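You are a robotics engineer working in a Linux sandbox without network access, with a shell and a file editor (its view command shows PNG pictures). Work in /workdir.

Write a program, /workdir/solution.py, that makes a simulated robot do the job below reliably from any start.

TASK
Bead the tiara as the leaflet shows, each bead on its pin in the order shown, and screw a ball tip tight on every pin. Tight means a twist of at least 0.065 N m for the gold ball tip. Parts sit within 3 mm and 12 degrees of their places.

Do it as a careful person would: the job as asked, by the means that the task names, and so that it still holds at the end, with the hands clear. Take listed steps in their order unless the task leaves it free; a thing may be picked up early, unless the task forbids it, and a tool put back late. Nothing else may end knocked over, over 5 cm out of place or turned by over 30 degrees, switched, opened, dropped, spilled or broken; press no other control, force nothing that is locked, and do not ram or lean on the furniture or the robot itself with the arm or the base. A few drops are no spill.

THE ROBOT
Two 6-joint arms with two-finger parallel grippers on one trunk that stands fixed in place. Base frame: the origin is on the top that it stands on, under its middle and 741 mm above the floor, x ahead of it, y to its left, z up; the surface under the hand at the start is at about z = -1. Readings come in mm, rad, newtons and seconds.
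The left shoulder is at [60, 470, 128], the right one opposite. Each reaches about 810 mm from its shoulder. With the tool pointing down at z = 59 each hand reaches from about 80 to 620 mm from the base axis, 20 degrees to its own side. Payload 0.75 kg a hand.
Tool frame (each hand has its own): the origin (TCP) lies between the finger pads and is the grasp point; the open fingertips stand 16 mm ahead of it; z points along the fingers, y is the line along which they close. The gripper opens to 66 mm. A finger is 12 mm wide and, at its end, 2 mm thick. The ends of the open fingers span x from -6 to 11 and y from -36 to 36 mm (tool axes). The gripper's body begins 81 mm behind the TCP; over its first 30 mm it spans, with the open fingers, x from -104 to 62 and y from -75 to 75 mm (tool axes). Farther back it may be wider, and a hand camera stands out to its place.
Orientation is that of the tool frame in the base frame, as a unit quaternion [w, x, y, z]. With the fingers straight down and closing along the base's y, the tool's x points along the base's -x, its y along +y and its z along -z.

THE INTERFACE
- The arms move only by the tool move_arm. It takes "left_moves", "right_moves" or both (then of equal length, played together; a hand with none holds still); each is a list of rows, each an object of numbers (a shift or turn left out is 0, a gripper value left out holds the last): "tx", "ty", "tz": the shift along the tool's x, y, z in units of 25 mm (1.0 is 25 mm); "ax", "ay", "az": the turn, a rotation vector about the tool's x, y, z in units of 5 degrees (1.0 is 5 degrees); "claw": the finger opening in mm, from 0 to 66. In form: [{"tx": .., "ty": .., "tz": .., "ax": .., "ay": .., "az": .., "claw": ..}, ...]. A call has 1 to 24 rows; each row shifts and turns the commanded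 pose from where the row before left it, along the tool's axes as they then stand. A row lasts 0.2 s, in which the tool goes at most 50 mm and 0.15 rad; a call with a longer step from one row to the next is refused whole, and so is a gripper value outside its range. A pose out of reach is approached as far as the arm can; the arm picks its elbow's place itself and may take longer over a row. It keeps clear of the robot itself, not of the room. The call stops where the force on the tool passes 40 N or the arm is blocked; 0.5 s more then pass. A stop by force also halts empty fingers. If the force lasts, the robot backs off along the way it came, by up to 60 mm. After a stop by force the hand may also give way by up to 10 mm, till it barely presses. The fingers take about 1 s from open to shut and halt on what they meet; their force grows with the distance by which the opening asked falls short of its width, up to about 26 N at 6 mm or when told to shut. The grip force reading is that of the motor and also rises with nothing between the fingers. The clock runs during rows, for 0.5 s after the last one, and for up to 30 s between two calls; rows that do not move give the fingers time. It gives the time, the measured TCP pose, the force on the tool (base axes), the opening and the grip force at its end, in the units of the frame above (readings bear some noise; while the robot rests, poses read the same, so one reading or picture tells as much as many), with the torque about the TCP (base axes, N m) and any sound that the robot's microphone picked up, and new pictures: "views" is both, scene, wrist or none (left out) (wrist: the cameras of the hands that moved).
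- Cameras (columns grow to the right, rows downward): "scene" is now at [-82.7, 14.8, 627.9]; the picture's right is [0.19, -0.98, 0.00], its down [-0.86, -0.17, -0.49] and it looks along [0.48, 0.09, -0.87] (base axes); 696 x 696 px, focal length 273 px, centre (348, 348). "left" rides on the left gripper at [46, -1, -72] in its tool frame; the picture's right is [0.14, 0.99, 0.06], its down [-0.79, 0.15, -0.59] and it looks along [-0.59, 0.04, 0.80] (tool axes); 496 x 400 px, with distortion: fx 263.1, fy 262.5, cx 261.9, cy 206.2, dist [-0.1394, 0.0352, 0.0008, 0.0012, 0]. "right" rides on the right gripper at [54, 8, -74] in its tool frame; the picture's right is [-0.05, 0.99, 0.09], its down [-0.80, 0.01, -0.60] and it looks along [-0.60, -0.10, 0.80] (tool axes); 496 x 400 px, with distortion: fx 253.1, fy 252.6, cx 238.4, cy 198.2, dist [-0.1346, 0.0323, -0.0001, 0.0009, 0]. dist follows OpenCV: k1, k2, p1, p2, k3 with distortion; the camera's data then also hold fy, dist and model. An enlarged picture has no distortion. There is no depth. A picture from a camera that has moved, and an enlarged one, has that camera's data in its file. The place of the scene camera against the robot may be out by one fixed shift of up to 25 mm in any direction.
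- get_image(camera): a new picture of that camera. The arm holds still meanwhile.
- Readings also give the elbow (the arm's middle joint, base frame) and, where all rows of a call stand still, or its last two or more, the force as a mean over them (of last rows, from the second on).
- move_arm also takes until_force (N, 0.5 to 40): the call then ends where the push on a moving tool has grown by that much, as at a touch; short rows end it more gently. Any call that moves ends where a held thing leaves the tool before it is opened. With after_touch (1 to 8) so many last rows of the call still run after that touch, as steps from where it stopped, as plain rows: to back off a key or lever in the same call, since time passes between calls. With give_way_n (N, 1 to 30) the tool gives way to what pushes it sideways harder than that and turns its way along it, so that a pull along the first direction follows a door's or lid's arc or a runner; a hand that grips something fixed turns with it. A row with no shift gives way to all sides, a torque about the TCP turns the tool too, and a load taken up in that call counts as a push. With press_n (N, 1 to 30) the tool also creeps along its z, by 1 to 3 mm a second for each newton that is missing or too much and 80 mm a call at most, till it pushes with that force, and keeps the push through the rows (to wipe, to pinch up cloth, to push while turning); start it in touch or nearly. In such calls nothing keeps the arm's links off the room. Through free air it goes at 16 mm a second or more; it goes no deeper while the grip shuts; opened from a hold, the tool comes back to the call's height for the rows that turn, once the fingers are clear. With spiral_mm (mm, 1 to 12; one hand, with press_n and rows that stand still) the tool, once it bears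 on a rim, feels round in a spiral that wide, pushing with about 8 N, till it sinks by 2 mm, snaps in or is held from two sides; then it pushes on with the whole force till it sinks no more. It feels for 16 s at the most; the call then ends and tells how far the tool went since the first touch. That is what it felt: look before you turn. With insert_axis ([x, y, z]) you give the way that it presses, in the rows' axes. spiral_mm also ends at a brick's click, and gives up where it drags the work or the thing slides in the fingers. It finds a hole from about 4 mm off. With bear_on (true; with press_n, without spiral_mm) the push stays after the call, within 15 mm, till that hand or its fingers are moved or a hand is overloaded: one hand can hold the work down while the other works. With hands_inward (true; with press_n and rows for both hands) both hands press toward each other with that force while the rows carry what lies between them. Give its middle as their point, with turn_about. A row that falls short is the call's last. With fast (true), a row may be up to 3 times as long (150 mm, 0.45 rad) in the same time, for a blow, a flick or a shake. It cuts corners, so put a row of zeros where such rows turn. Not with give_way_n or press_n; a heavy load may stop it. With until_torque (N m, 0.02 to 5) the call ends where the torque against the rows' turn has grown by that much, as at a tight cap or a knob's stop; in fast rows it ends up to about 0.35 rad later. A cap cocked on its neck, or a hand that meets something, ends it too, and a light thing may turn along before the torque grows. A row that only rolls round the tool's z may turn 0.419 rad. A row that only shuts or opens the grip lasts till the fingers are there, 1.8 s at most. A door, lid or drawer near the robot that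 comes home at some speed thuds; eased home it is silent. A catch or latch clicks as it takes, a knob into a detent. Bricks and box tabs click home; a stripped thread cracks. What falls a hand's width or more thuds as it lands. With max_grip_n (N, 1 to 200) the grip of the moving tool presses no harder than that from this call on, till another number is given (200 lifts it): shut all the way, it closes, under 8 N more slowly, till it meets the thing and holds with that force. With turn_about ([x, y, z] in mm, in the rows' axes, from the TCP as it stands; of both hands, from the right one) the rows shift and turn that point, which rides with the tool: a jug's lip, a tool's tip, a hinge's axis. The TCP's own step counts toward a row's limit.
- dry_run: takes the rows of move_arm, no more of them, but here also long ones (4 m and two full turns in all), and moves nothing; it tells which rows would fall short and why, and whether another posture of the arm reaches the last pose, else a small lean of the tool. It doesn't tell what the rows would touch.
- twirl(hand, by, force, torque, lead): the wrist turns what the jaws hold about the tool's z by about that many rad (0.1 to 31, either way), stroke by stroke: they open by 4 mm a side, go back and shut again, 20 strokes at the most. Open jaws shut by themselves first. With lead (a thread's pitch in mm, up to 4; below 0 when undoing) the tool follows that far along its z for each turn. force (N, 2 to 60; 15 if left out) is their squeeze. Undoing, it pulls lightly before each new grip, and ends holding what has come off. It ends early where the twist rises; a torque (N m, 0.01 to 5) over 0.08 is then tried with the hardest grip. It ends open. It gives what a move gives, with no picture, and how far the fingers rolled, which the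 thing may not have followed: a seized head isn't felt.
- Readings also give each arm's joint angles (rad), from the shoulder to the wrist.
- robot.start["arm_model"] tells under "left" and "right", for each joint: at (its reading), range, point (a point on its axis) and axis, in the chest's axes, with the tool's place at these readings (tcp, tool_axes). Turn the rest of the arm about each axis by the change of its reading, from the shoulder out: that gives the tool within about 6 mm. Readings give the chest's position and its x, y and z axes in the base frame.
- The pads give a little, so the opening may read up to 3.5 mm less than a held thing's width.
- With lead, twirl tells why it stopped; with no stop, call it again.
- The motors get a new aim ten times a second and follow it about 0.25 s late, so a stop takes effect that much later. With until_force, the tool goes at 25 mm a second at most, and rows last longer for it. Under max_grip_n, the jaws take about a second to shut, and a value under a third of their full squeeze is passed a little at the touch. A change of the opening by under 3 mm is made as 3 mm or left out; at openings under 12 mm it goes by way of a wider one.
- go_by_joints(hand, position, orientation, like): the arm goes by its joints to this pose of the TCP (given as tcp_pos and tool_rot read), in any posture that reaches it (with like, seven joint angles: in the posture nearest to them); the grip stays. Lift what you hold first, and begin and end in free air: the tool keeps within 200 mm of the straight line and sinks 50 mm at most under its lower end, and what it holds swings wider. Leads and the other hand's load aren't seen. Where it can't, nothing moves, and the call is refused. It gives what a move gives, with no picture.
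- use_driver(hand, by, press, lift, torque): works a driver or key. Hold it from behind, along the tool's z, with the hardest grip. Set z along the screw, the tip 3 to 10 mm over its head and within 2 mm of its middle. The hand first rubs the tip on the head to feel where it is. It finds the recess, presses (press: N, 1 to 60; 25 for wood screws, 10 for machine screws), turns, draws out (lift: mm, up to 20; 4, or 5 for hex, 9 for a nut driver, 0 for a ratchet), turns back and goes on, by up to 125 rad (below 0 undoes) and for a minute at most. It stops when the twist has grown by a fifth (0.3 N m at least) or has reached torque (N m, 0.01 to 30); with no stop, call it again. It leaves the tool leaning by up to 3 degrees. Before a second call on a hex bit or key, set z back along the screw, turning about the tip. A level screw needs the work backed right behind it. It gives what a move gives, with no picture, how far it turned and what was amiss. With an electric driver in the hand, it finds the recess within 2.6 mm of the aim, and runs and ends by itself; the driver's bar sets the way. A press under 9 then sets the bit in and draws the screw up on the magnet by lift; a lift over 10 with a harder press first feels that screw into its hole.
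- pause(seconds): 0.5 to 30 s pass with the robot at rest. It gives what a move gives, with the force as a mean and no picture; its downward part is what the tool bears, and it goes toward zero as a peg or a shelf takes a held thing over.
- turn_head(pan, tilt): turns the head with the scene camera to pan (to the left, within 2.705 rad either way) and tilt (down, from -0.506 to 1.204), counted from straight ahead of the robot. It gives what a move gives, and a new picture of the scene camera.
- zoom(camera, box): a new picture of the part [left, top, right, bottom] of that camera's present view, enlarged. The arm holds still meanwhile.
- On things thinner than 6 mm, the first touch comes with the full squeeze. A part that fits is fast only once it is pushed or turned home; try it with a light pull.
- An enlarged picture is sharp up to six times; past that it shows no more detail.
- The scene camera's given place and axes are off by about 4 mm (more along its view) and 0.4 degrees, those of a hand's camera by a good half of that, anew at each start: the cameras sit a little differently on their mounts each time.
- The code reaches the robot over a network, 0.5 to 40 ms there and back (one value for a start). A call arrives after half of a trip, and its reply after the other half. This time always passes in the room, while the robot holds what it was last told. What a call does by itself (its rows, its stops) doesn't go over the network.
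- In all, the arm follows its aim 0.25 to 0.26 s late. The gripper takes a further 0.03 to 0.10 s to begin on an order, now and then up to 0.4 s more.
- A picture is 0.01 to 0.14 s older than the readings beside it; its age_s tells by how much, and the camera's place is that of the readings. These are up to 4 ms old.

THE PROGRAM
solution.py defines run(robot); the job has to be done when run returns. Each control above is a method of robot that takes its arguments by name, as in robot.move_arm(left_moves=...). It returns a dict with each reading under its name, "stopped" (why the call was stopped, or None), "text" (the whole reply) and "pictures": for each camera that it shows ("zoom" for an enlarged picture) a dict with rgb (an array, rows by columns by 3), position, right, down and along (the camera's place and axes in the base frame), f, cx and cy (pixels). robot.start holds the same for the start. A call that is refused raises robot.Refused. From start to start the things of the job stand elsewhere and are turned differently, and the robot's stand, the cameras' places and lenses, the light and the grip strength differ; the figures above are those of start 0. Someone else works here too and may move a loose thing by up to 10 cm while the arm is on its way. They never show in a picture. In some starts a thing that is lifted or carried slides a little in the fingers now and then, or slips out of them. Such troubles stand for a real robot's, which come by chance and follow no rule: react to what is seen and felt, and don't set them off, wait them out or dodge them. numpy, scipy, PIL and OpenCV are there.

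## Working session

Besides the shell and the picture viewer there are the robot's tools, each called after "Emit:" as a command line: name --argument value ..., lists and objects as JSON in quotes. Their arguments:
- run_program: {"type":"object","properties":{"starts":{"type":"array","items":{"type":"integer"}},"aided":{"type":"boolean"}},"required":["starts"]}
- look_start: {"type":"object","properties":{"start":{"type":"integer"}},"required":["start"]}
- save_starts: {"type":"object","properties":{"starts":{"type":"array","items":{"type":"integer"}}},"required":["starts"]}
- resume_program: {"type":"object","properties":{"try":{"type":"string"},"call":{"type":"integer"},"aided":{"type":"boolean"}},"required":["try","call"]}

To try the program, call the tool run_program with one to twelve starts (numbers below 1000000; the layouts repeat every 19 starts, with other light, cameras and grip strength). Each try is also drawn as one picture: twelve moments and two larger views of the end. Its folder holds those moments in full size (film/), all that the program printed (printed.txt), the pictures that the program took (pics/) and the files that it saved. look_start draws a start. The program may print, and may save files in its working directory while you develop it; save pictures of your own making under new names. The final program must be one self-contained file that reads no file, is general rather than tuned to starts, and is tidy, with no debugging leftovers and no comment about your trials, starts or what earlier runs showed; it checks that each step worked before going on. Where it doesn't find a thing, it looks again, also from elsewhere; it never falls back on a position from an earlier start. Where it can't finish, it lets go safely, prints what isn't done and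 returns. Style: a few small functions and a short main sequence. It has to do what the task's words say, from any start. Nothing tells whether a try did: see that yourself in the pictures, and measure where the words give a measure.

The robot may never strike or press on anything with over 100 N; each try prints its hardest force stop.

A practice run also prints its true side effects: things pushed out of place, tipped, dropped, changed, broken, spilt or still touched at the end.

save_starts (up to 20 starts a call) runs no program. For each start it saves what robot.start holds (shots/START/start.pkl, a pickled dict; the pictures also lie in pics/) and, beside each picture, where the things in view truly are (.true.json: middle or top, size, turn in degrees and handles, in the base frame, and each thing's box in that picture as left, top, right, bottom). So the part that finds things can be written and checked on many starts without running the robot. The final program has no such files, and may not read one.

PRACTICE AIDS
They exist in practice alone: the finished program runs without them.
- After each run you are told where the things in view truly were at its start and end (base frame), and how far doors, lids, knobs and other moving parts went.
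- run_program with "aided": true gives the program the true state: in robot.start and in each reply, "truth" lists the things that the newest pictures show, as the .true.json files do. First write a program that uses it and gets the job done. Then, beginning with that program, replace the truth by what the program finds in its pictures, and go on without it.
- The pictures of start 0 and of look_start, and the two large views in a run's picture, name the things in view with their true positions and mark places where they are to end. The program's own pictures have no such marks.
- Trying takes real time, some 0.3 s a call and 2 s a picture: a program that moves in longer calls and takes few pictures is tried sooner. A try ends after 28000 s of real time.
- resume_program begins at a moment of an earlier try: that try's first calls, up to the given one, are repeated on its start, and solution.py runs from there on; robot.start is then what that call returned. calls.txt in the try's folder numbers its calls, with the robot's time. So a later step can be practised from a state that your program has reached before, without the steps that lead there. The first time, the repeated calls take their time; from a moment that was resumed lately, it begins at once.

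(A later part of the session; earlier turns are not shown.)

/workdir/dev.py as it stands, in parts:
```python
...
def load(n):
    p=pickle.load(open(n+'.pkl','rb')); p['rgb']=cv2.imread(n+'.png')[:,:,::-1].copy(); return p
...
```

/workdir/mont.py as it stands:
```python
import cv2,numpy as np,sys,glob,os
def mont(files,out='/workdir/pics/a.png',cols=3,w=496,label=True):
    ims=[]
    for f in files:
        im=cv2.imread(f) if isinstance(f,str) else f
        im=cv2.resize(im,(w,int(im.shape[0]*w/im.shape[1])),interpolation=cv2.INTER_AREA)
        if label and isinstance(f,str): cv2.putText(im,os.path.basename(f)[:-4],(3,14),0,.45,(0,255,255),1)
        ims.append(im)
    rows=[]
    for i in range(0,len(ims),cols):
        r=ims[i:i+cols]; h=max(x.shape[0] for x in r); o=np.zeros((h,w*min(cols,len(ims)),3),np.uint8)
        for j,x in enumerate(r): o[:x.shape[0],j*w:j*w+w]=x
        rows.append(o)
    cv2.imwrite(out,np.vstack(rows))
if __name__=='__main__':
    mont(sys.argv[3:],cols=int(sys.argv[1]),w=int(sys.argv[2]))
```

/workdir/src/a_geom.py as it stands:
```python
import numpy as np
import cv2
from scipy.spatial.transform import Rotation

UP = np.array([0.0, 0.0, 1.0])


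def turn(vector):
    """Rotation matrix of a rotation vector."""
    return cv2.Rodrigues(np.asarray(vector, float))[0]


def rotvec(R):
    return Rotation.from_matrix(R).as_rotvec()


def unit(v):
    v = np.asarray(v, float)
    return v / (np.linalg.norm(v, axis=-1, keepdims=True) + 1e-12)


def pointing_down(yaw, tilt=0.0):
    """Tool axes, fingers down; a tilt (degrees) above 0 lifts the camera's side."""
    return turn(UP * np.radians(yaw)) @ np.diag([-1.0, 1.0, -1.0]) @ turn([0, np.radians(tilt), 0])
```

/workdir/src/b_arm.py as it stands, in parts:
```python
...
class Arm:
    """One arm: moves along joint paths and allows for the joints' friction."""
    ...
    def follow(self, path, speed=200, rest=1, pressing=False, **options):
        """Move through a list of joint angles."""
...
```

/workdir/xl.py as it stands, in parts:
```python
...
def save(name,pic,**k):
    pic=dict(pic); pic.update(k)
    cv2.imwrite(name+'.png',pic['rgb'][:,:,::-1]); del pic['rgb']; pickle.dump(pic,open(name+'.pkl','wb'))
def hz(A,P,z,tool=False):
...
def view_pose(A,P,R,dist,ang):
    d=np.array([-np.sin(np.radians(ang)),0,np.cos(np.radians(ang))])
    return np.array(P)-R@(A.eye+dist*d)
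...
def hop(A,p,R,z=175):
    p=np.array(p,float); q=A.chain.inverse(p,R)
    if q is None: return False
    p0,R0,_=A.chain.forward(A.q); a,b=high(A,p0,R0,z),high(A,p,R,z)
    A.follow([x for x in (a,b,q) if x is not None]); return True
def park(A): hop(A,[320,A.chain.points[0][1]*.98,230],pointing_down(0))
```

```bash
cd /workdir && cat cal_tiara.py && cat truths.txt | head -60 && ls runs
```

```text
from dev import *
x0=dict(R=66,t=3.3,H=17,rc=4.6,hc=17.5,rp=1.65,h0=91.5,h1=53,h2=43,a1=35,a2=70,cone=2.5,rt=.6,Rb=67.7)
def solids(m,eye):
    out=[]
    for a,h in((0,m['h0']),(m['a1'],m['h1']),(-m['a1'],m['h1']),(m['a2'],m['h2']),(-m['a2'],m['h2'])):
        c=np.array([-np.cos(np.radians(a)),np.sin(np.radians(a)),0])*m['R']
        out+=[lathe([(m['rc'],m['hc']),(m['rc'],m['hc']-1)],24)+c, lathe([(m['rp'],m['hc']),(m['rp'],h-m['cone']),(m['rt'],h)],16)+c]
    A=np.radians(np.linspace(-120,120,41))
    for a,b in zip(A,A[1:]):
        n=np.array([-np.cos((a+b)/2),np.sin((a+b)/2),0]); f=(eye@n)>67
        out.append(np.array([[-np.cos(t)*r,np.sin(t)*r,z] for t in(a,b) for r,z in[(m['R']-m['t']/2,m['H']),(m['R']+m['t']/2,m['H']),(m['Rb'],0) if f else (m['R'],m['H'])]]))
    return out
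GOLD=(.6,.3,-.9,.15)
def olf(v,m,s):
    return lambda P:v.outline([P(x*s) for x in solids(m,P.inverse()(v.origin)/s)])
if __name__=='__main__':
    items=[('runs/008_start1/'+n,.961,[309,102,1.5],6) for n in ['scene6','leftT0','leftT1','leftT2','leftT3','leftT4','leftT5','rightT4']]+[('runs/005_start2/'+n,1.01,[239,8,11],-7) for n in ['right0','right2','right3','right4','right5','right7']]
    V=[View(load(i[0])) for i in items]; m=dict(x0); Ps=[]
    for v,i in zip(V,items):
        P=Pose(i[2],turn(UP*np.radians(i[3]))); ol=olf(v,m,i[1])
        P=align(v,ol,P,GOLD,25); P,sh=fit(v,ol,P,GOLD,[8,8,6,4,4,3,2],(20,.1)); Ps.append(P)
    free=['t','H','rc','hc','rp','h0','h1','h2','a1','a2','cone','Rb']
    for it,reach in enumerate([5,4,4,3,3,2,2,2]):
        A=np.diag([1/1.5**2]*len(free)); b=np.zeros(len(free)); st=[]
        for k,(v,i) in enumerate(zip(V,items)):
            s=i[1]; Ps[k],sh=fit(v,olf(v,m,s),Ps[k],GOLD,[reach,reach],(20,.1)); P=Ps[k]; eye=P.inverse()(v.origin)/s
            pts,nr=olf(v,m,s)(P); miss,stg=v.edges(v.project(pts),nr,reach,GOLD); u=v.project(pts)
            def sd(mm,PP): return np.min([sdist(v,PP(x*s),u) for x in solids(mm,eye)],axis=0)
            d0=sd(m,P); Jm=np.array([-(sd({**m,n:m[n]+.02},P)-d0)/.02 for n in free]).T
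            E=np.eye(6); Jp=np.array([-(sd(m,P.moved(e[:3]*.02,e[3:]*2e-4))-d0)/.02 for e in E]).T
            w=(stg>.08)/(1+(miss/(reach/2.5))**2)**2; 
            Hpp=Jp.T@(Jp*w[:,None])+1e-6*np.eye(6); Hmp=Jm.T@(Jp*w[:,None]); K=Hmp@np.linalg.inv(Hpp)
            A+=Jm.T@(Jm*w[:,None])-K@Hmp.T; b+=Jm.T@(w*miss)-K@(Jp.T@(w*miss)); st.append(sh)
        dx=np.linalg.solve(A,b)
        for n,d in zip(free,dx): m[n]+=d
        print({k:round(float(x),2) for k,x in m.items()},np.round(np.mean(st),2))
    ims=[]
    for v,i,P in zip(V,items,Ps):
        print(i[0],P.p,np.degrees(rotvec(P.R))); ims.append(draw(v,*olf(v,m,i[1])(P),GOLD,crop=1.1))
    mont(ims[:3]+ims[4:6]+ims[11:12],cols=3,w=530)
--- 0 16
   gold ball tip [304.0, -175.0, 18.0] [14.0, 14.0, 16.0] -179.0 0 [10.0, 26.0] 
   gold ball tip [417.0, -26.0, 18.0] [14.0, 14.0, 16.0] -106.0 0 [10.0, 26.0] 
   gold ball tip [432.0, 249.0, 18.0] [14.0, 14.0, 16.0] -116.0 0 [10.0, 26.0] 
   gold ball tip [463.0, -128.0, 18.0] [14.0, 14.0, 16.0] 53.0 0 [10.0, 26.0] 
   gold ball tip [466.0, -72.0, 18.0] [14.0, 14.0, 16.0] 76.0 0 [10.0, 26.0] 
   large purple bead [419.0, -142.0, 20.0] [22.0, 22.0, 19.0] -102.0 0 [10.0, 29.0] 
   long blue bead [182.0, 106.0, 6.0] [14.0, 14.0, 19.0] -7.0 90 [-1.0, 13.0] 
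   long blue bead [207.0, -105.0, 5.0] [14.0, 14.0, 19.0] -49.0 90 [-4.0, 15.0] 
   long blue bead [401.0, 284.0, 17.0] [14.0, 14.0, 19.0] -77.0 90 [10.0, 24.0] 
   red bead [230.0, 42.0, 18.0] [18.0, 18.0, 16.0] -126.0 0 [10.0, 26.0] 
   red bead [259.0, -202.0, 18.0] [18.0, 18.0, 16.0] -107.0 0 [10.0, 26.0] 
   red bead [298.0, -212.0, 18.0] [18.0, 18.0, 16.0] -147.0 0 [10.0, 26.0] 
   tiara band [342.0, 43.0, 56.0] [142.0, 115.0, 93.0] -84.0 0 [10.0, 103.0] 
   white bead [57.0, 62.0, 6.0] [15.0, 15.0, 13.0] 97.0 0 [-1.0, 12.0] 
   white bead [205.0, 304.0, 17.0] [15.0, 15.0, 13.0] -139.0 0 [10.0, 23.0] 
   white bead [327.0, 133.0, 17.0] [15.0, 15.0, 13.0] -171.0 0 [10.0, 23.0] 
--- 1 16
   gold ball tip [148.0, 207.0, -2.0] [13.0, 13.0, 15.0] 13.0 0 [-9.0, 6.0] 
   gold ball tip [190.0, -215.0, -3.0] [13.0, 13.0, 15.0] -40.0 83 [-12.0, 7.0] 
   gold ball tip [426.0, 33.0, -2.0] [13.0, 13.0, 15.0] 114.0 106 [-13.0, 9.0] 
   large purple bead [165.0, -76.0, 0.0] [21.0, 21.0, 18.0] 35.0 0 [-9.0, 9.0] 
   long blue bead [191.0, 216.0, 8.0] [13.0, 13.0, 18.0] -5.0 90 [1.0, 15.0] 
   long blue bead [220.0, -70.0, 8.0] [13.0, 13.0, 18.0] -90.0 90 [1.0, 15.0] 
   long blue bead [336.0, 237.0, 8.0] [13.0, 13.0, 18.0] 61.0 90 [1.0, 15.0] 
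   red bead [174.0, 24.0, -1.0] [17.0, 17.0, 15.0] 167.0 0 [-9.0, 6.0] 
   red bead [339.0, -224.0, -1.0] [17.0, 17.0, 15.0] 33.0 0 [-9.0, 6.0] 
   red bead [373.0, -147.0, 9.0] [17.0, 17.0, 15.0] 104.0 0 [1.0, 17.0] 
   tiara band [300.0, 101.0, 45.0] [134.0, 108.0, 88.0] -84.0 0 [1.0, 89.0] 
   tiara bead board [292.0, 100.0, 2.0] [538.0, 230.0, 23.0] -84.0 0 [-9.0, 14.0] 
   white bead [201.0, 278.0, 8.0] [15.0, 15.0, 12.0] 62.0 0 [1.0, 14.0] 
   white bead [264.0, 381.0, -3.0] [15.0, 15.0, 12.0] -177.0 0 [-9.0, 3.0] 
   white bead [361.0, 179.0, 8.0] [15.0, 15.0, 12.0] 135.0 0 [1.0, 14.0] 
   yellow bead [302.0, -126.0, 8.0] [15.0, 15.0, 12.0] -84.0 0 [1.0, 14.0] 
--- 2 16
   gold ball tip [89.0, 23.0, 7.0] [14.0, 14.0, 15.0] -13.0 0 [-1.0, 15.0] 
   gold ball tip [185.0, -111.0, 18.0] [14.0, 14.0, 15.0] 33.0 0 [11.0, 26.0] 
   gold ball tip [195.0, 254.0, 18.0] [14.0, 14.0, 15.0] -68.0 0 [11.0, 26.0] 
   gold ball tip [298.0, 171.0, 18.0] [14.0, 14.0, 15.0] 84.0 0 [11.0, 26.0] 
   gold ball tip [341.0, -107.0, 6.0] [14.0, 14.0, 15.0] 97.0 83 [-4.0, 16.0] 
   large purple bead [62.0, -97.0, 9.0] [22.0, 22.0, 19.0] -174.0 0 [-1.0, 19.0] 
   long blue bead [147.0, -4.0, 18.0] [14.0, 14.0, 19.0] -27.0 90 [11.0, 25.0] 
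   long blue bead [218.0, -156.0, 18.0] [14.0, 14.0, 19.0] 1.0 90 [11.0, 25.0] 
   long blue bead [353.0, 148.0, 18.0] [14.0, 14.0, 19.0] 43.0 90 [11.0, 25.0] 
   red bead [72.0, -165.0, 8.0] [18.0, 18.0, 16.0] 4.0 0 [-1.0, 16.0] 
   red bead [159.0, -296.0, 8.0] [18.0, 18.0, 16.0] 158.0 0 [-1.0, 16.0] 
   red bead [247.0, 85.0, 19.0] [18.0, 18.0, 16.0] 115.0 0 [11.0, 27.0] 
   tiara band [230.0, -10.0, 57.0] [141.0, 114.0, 92.0] -96.0 0 [11.0, 103.0] 
   white bead [27.0, 117.0, 6.0] [15.0, 15.0, 13.0] -127.0 0 [-1.0, 13.0] 
   white bead [266.0, 314.0, 6.0] [15.0, 15.0, 13.0] 136.0 0 [-1.0, 13.0] 
   white bead [349.0, 230.0, 17.0] [15.0, 15.0, 13.0] 153.0 0 [11.0, 24.0] 
--- 3 16
   gold ball tip [73.0, -269.0, 8.0] [15.0, 15.0, 16.0] -80.0 0 [0.0, 16.0] 
   gold ball tip [102.0, -221.0, 19.0] [15.0, 15.0, 16.0] 138.0 0 [11.0, 27.0] 
   gold ball tip [189.0, 82.0, 19.0] [15.0, 15.0, 16.0] 53.0 0 [11.0, 27.0] 
   gold ball tip [246.0, 202.0, 19.0] [15.0, 15.0, 16.0] 164.0 0 [11.0, 27.0] 
   gold ball tip [338.0, 203.0, 19.0] [15.0, 15.0, 16.0] 50.0 0 [11.0, 27.0] 
   large purple bead [109.0, -334.0, 10.0] [23.0, 23.0, 20.0] 14.0 111 [-7.0, 28.0] 
   long blue bead [78.0, 129.0, 7.0] [15.0, 15.0, 20.0] -127.0 90 [0.0, 14.0] 
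   long blue bead [128.0, -164.0, 18.0] [15.0, 15.0, 20.0] 131.0 90 [11.0, 26.0] 
002_start13
003_start0
004_start0
004_start1
005_start2
006_start13
006_start18
007_start13
008_start1
009_start1
009_start3
009_start7
010_start8
```

View /workdir/start0/pics/000_scene.png

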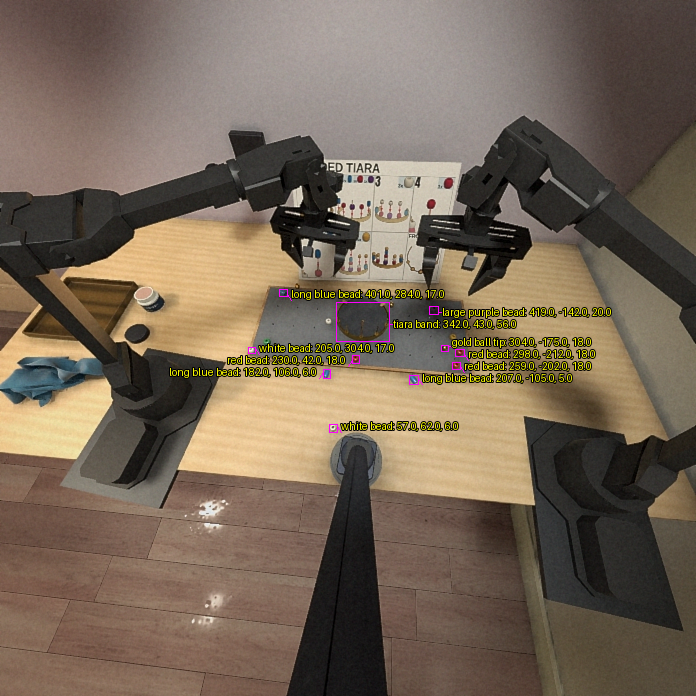

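```bash
cd /workdir && ls runs/*/ | head -150 && cat e8.py && cat e7.py
```

```text
runs/002_start13/:
b1.png
b2.png
calls.txt
film
film.png
leaf.png
leaf1.png
leaf2.png
leaf3.png
leaf4.png
pics
printed.txt
solution.py
tiara.png

runs/003_start0/:
calls.txt
film
film.png
pics
printed.txt
s.pkl
s.png
solution.py
w.pkl
w.png
w2.pkl
w2.png
z.pkl
z.png
zs.pkl
zs.png

runs/004_start0/:
calls.txt
film
film.png
log.pkl
pics
printed.txt
solution.py

runs/004_start1/:
calls.txt
film
film.png
log.pkl
pics
printed.txt
solution.py

runs/005_start2/:
calls.txt
film
film.png
left0.pkl
left0.png
left1.pkl
left1.png
left2.pkl
left2.png
left3.pkl
left3.png
left4.pkl
left4.png
left5.pkl
left5.png
left6.pkl
left6.png
left7.pkl
left7.png
left8.pkl
left8.png
left9.pkl
left9.png
pics
printed.txt
right0.pkl
right0.png
right1.pkl
right1.png
right2.pkl
right2.png
right3.pkl
right3.png
right4.pkl
right4.png
right5.pkl
right5.png
right6.pkl
right6.png
right7.pkl
right7.png
right8.pkl
right8.png
right9.pkl
right9.png
scene6.pkl
scene6.png
solution.py
start.pkl

runs/006_start13/:
calls.txt
film
film.png
log.pkl
pics
printed.txt
solution.py

runs/006_start18/:
calls.txt
film
film.png
log.pkl
pics
printed.txt
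solution.py

runs/007_start13/:
calls.txt
film
film.png
log.pkl
pics
printed.txt
solution.py

runs/008_start1/:
G1.pkl
G1.png
calls.txt
film
film.png
leftFa.pkl
leftFa.png
leftFb.pkl
leftFb.png
leftFc.pkl
leftFc.png
leftP0.pkl
leftP0.png
leftP1.pkl
leftP1.png
leftP2.pkl
leftP2.png
leftP3.pkl
leftP3.png
def run(robot):
    pickle.dump(robot.start,open('start.pkl','wb'))
    L,Rr=[Arm(robot,s) for s in('left','right')]
    for A in (L,Rr): park(A)
    p=np.array([230,150,190.])
    R=pointing_down(90,-65); print(hop(Rr,view_pose(Rr,p+[0,0,25],R,300,25),R,z=100))
    for i,(yaw,w) in enumerate([(0,66),(-90,66),(-90,14)]):
        hop(L,p,pointing_down(yaw)); L.play([{'claw':w}]); Rr.read(L.reply)
        save(f'G{i}',hz(Rr,p+[0,0,70],1.6),lq=L.q)
        save(f'H{i}',hz(Rr,p+[0,0,25],4),lq=L.q)
    park(Rr)
    hop(L,[230,420,200],pointing_down(-90,0))
    for w in (66,30,14,0):
        L.play([{'claw':w}]); save(f'F{w}',hz(L,[0,0,0],1.3,True))
    L.play([{'claw':66}])
def run(robot):
    T=robot.start['truth']; pickle.dump(robot.start,open('start.pkl','wb'))
    arms=[Arm(robot,s) for s in('left','right')]
    for A in arms: park(A)
    n=0; seen=set()
    for A in arms:
        sg=1 if A.side=='left' else -1
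        for t in T:
            P=np.array(t['centre'],float)
            if 'tiara' in t['name'] or P[1]*sg<0 or P[0]>400 or np.hypot(*P[:2])<150: continue
            lying=t['tilt'] not in(0,180)
            if lying and 'blue' not in t['name']: views=[(0,20),(60,20),(-60,20),(0,-15)]
            elif t['name'] not in seen and abs(P[1])>150: views=[(0,-25 if not lying else 20)]
            else: continue
            for yaw,tilt in views:
                R=pointing_down(yaw,tilt); p=P-R@[0,0,62]
                if hop(A,p,R): save(f'P{n}',hz(A,P,6),truth=t); n+=1; seen.add(t['name'])
        park(A)
```

```bash
cd /workdir && ls runs/008_start1 runs/010_start8 runs/009_start1 | tr '\n' ' ' && python3 mont.py 4 400 runs/010_start8/F66.png runs/010_start8/F30.png runs/010_start8/F14.png runs/010_start8/F0.png runs/010_start8/G0.png runs/010_start8/G1.png runs/010_start8/G2.png runs/010_start8/H2.png runs/008_start1/leftT0.png runs/008_start1/leftT2.png runs/008_start1/leftT4.png runs/008_start1/leftT5.png
```

```text
runs/008_start1: G1.pkl G1.png calls.txt film film.png leftFa.pkl leftFa.png leftFb.pkl leftFb.png leftFc.pkl leftFc.png leftP0.pkl leftP0.png leftP1.pkl leftP1.png leftP2.pkl leftP2.png leftP3.pkl leftP3.png leftP4.pkl leftP4.png leftP5.pkl leftP5.png leftS0.pkl leftS0.png leftS1.pkl leftS1.png leftS2.pkl leftS2.png leftS3.pkl leftS3.png leftS4.pkl leftS4.png leftT0.pkl leftT0.png leftT1.pkl leftT1.png leftT2.pkl leftT2.png leftT3.pkl leftT3.png leftT4.pkl leftT4.png leftT5.pkl leftT5.png pics printed.txt rightT4.pkl rightT4.png scene6.pkl scene6.png solution.py start.pkl  runs/009_start1: P0.pkl P0.png P1.pkl P1.png P2.pkl P2.png P3.pkl P3.png P4.pkl P4.png P5.pkl P5.png P6.pkl P6.png P7.pkl P7.png calls.txt film film.png pics printed.txt solution.py start.pkl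  runs/010_start8: F0.pkl F0.png F14.pkl F14.png F30.pkl F30.png F66.pkl F66.png G0.pkl G0.png G1.pkl G1.png G2.pkl G2.png H0.pkl H0.png H1.pkl H1.png H2.pkl H2.png calls.txt film film.png pics printed.txt solution.py start.pkl 
```

View /workdir/pics/a.png

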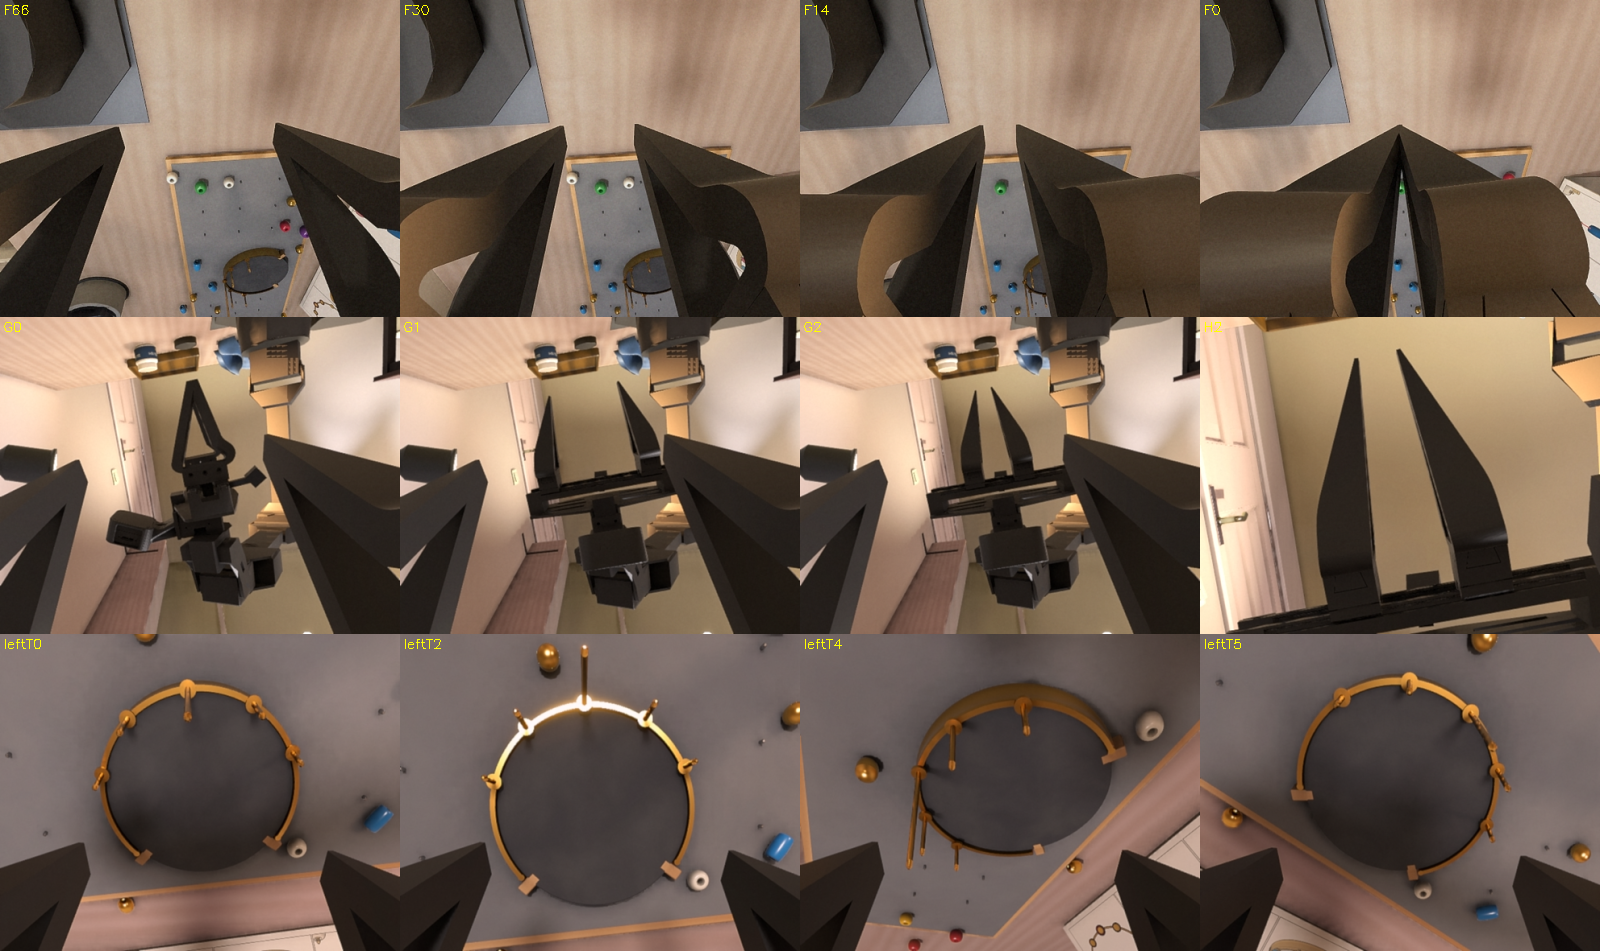

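```bash
cd /workdir && cat > e9.py <<'EOF'
def run(robot):
    T=robot.start['truth']; pickle.dump(robot.start,open('start.pkl','wb'))
    arms=[Arm(robot,s) for s in('left','right')]
    for A in arms: park(A)
    T=robot.zoom(camera='scene',box=[100,100,600,600])['truth']+T
    t=[t for t in T if t['name']=='tiara band'][0]; C=np.array(t['centre'],float)+[8,0,-t['size'][2]/2]
    pickle.dump(T,open('T.pkl','wb'))
    rng=np.random.default_rng(1)
    for A in arms:
        n=0; sg=1 if A.side=='left' else -1
        for k in range(2000):
            yaw,tilt,d=rng.uniform(-150,150),rng.uniform(-30,45),rng.uniform(230,340)
            R=pointing_down(yaw,tilt)@turn([np.radians(rng.uniform(-25,25)),0,0])
            p=view_pose(A,C+[-20,0,20],R,d,rng.uniform(16,40))+R[:,1]*rng.uniform(-80,80)
            w=p-R[:,2]*200
            if p[2]<C[2]+135 or p[0]>C[0]+40 or w[0]>C[0]+60 or min(p[0],w[0])<130 or w[1]*sg<-60: continue
            if not hop(A,p,R): continue
            save(f'{A.side}{n:02d}',hz(A,C+[-10,0,25],d/135),lag=A.lag); n+=1
            if n in(3,6):
                q=A.q.copy()
                for j,e in enumerate([[1,-1,-1,1,1,1],[-1,-1,1,-1,-1,-1],[1,1,-1,-1,1,-1]]):
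                    A.follow([q+np.array(e)*.04,q]); save(f'{A.side}{n-1:02d}b{j}',hz(A,C+[-10,0,25],d/135),lag=A.lag)
            if n>=20: break
        park(A)
EOF
cat src/a_geom.py src/b_arm.py xl.py e9.py > solution.py; python3 -c "
import pickle;s=pickle.load(open('runs/008_start1/start.pkl','rb'));print(s['truth'][0]); print(s['arm_model']['left'])"
```

```text
{'name': 'large purple bead', 'centre': [165.0, -76.0, 0.0], 'size': [21.0, 21.0, 18.0], 'yaw': 35.0, 'tilt': 0, 'foot_top_z': [-9.0, 9.0]}
{'at': [0.67509, 0.0014, 0.0, 1.39679, -0.00035, 1.75824, 0.67125], 'range': [[-3.05433, 3.05433], [-1.81514, 1.22173], [0.0, 0.0], [0.03491, 3.10669], [-3.05433, 3.05433], [-1.8326, 2.19911], [-3.05433, 3.05433]], 'point': [[60.0, 470.0, -48.0], [60.0, 470.0, 0.0], [60.0, 470.0, 0.0], [106.8, 432.5, 299.9], [260.6, 309.4, 334.3], [337.6, 247.8, 351.5], [336.4, 248.8, 246.7]], 'axis': [[0.0, 0.0, -1.0], [0.6249, 0.7807, 0.0], [0.0, 0.0, 0.0], [0.6249, 0.7807, 0.0], [-0.7691, 0.6156, -0.1717], [0.6249, 0.7807, 0.0003], [0.0114, -0.0095, 0.9999]], 'slides': [False, False, False, False, False, False, False], 'tcp': [335.4, 249.7, 151.7], 'tool_axes': [[-0.9999, 0.0028, 0.0106], [0.0029, 1.0, 0.0095], [-0.0106, 0.0095, -0.9999]]}
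```

Emit:
run_program --starts '[2]' --aided true

```text
start 2: the program ran to its end; ended at 191 s after 119 calls; force stops 0; side effects: none; picture: runs/011_start2/film.png
truly, at the start (base frame, mm): large purple bead middle [62.0, -97.0, 9.0], turned -174.0 degrees; white bead middle [27.0, 117.0, 6.0], turned -127.0 degrees; red bead middle [72.0, -165.0, 8.0], turned 4.0 degrees; long blue bead middle [147.0, -4.0, 18.0], turned -27.0 degrees; red bead middle [247.0, 85.0, 19.0], turned 115.0 degrees; white bead middle [349.0, 230.0, 17.0], turned 153.0 degrees; red bead middle [159.0, -296.0, 8.0], turned 158.0 degrees; white bead middle [266.0, 314.0, 6.0], turned 136.0 degrees; long blue bead middle [353.0, 148.0, 18.0], turned 43.0 degrees; long blue bead middle [218.0, -156.0, 18.0], turned 1.0 degrees; gold ball tip middle [185.0, -111.0, 18.0], turned 33.0 degrees; gold ball tip middle [89.0, 23.0, 7.0], turned -13.0 degrees; gold ball tip middle [298.0, 171.0, 18.0], turned 84.0 degrees; gold ball tip middle [341.0, -107.0, 6.0], turned 97.0 degrees; gold ball tip middle [195.0, 254.0, 18.0], turned -68.0 degrees; tiara band middle [230.0, -10.0, 57.0], turned -96.0 degrees
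truly, at the end (base frame, mm): large purple bead middle [62.0, -97.0, 9.0], turned -174.0 degrees; white bead middle [27.0, 117.0, 6.0], turned -127.0 degrees; red bead middle [72.0, -165.0, 8.0], turned 4.0 degrees; long blue bead middle [147.0, -4.0, 18.0], turned -27.0 degrees; red bead middle [247.0, 85.0, 19.0], turned 115.0 degrees; white bead middle [349.0, 230.0, 17.0], turned 153.0 degrees; red bead middle [159.0, -296.0, 8.0], turned 158.0 degrees; white bead middle [266.0, 314.0, 6.0], turned 136.0 degrees; long blue bead middle [353.0, 148.0, 18.0], turned 43.0 degrees; long blue bead middle [218.0, -156.0, 18.0], turned 1.0 degrees; gold ball tip middle [185.0, -111.0, 18.0], turned 33.0 degrees; gold ball tip middle [89.0, 23.0, 7.0], turned -13.0 degrees; gold ball tip middle [298.0, 171.0, 18.0], turned 84.0 degrees; gold ball tip middle [341.0, -107.0, 6.0], turned 97.0 degrees; gold ball tip middle [195.0, 254.0, 18.0], turned -68.0 degrees; yellow bead middle [181.0, -243.0, 17.0], turned -96.0 degrees
```

```bash
cd /workdir && python3 mont.py 7 250 runs/011_start2/left??.png runs/011_start2/right??.png
```

```text
(no output)
```

View /workdir/pics/a.png

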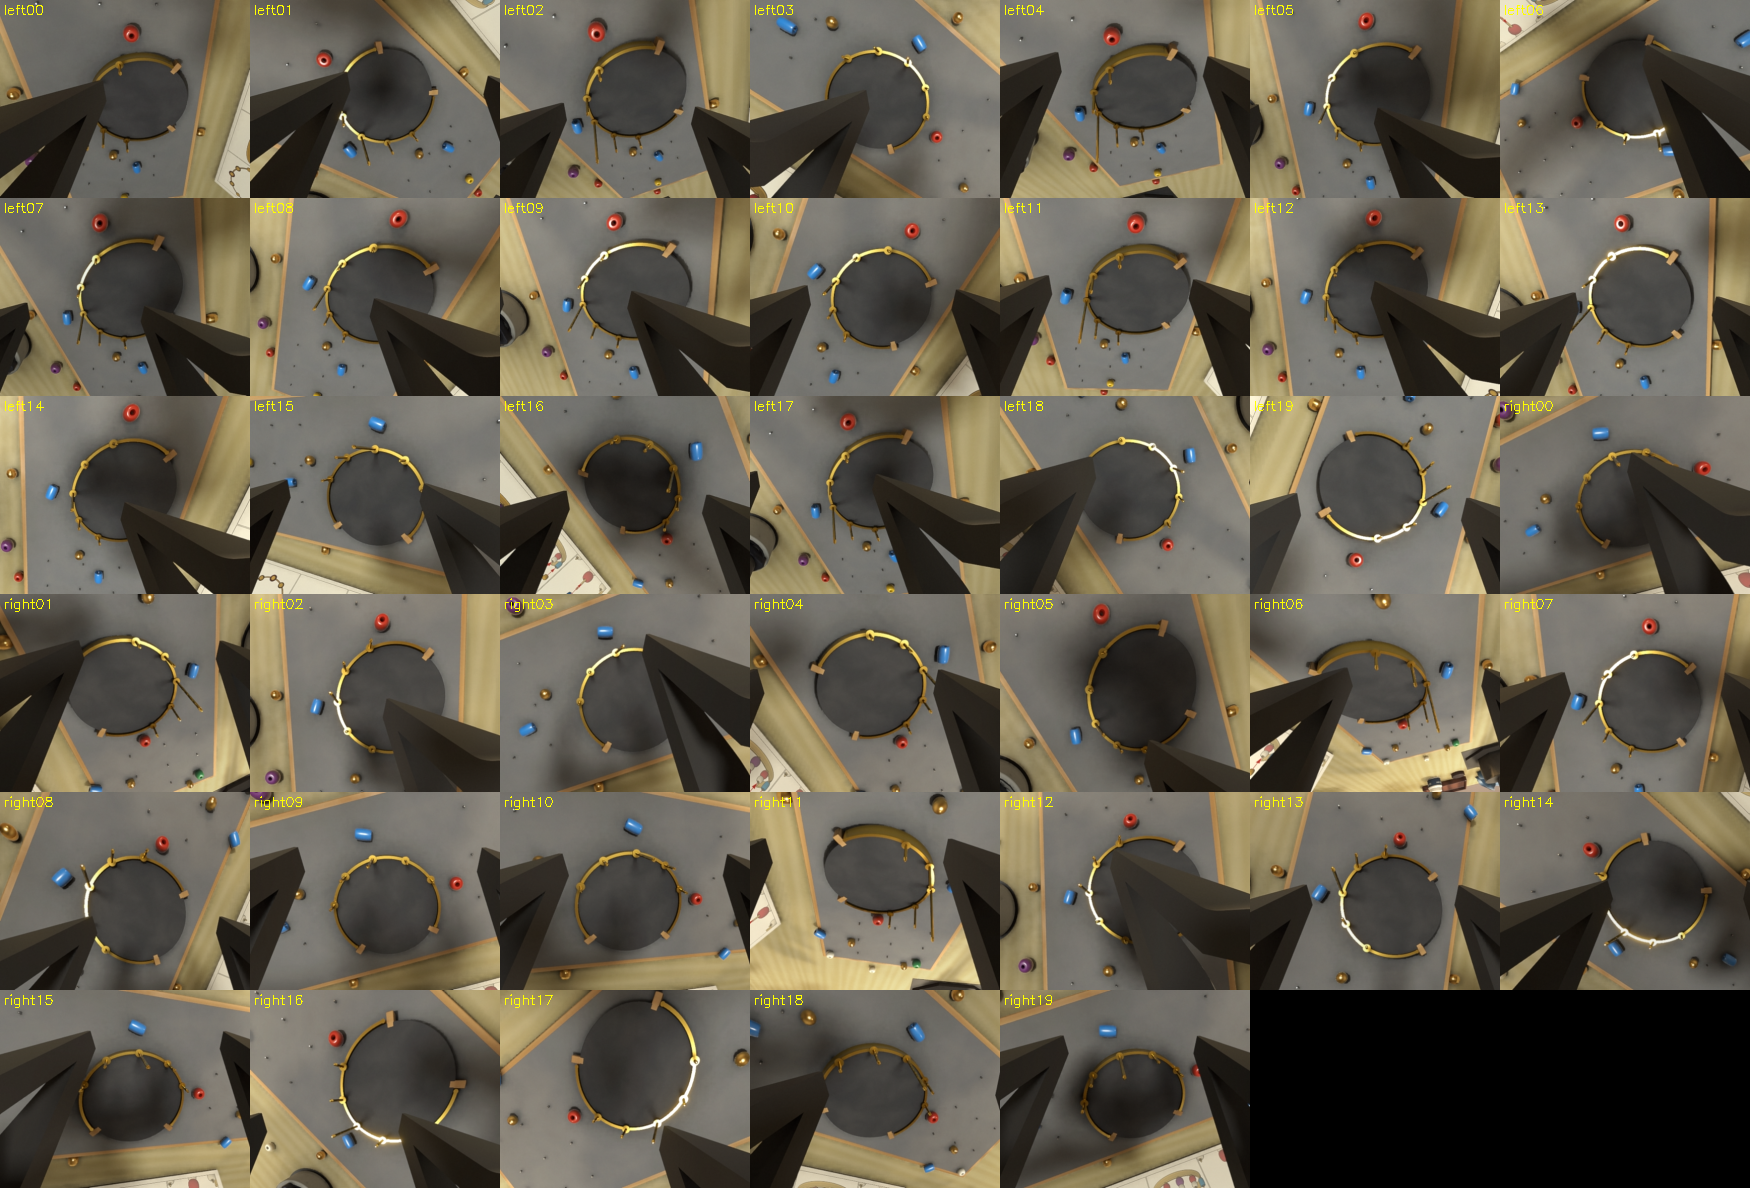

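```bash
cd /workdir && cat > t1.py <<'EOF'
from dev import *
ims=[]
for n in ['runs/010_start8/F66','runs/010_start8/F14','runs/008_start1/leftFa','runs/008_start1/leftFb','runs/008_start1/leftFc','runs/011_start2/right17']:
    p=load(n); print(n,p['width'],p['f'],p['cx'],p['cy'],p['rgb'].shape)
    im=cv2.resize(p['rgb'][:,:,::-1],None,fx=2,fy=2,interpolation=cv2.INTER_CUBIC); ims.append((255*(im/255.)**.55).astype(np.uint8))
mont(ims,cols=2,w=900)
EOF
python3 t1.py
```

```text
runs/010_start8/F66 66.0 277.5 282.2 206.9 (394, 496, 3)
runs/010_start8/F14 13.9 277.5 282.2 206.9 (394, 496, 3)
runs/008_start1/leftFa 65.9 1470.5 802.4 394.6 (394, 496, 3)
runs/008_start1/leftFb 65.9 1511.8 -216.1 367.9 (394, 496, 3)
runs/008_start1/leftFc 15.4 1021.6 279.5 323.3 (394, 496, 3)
runs/011_start2/right17 66.0 497.7 191.8 401.5 (394, 496, 3)
```

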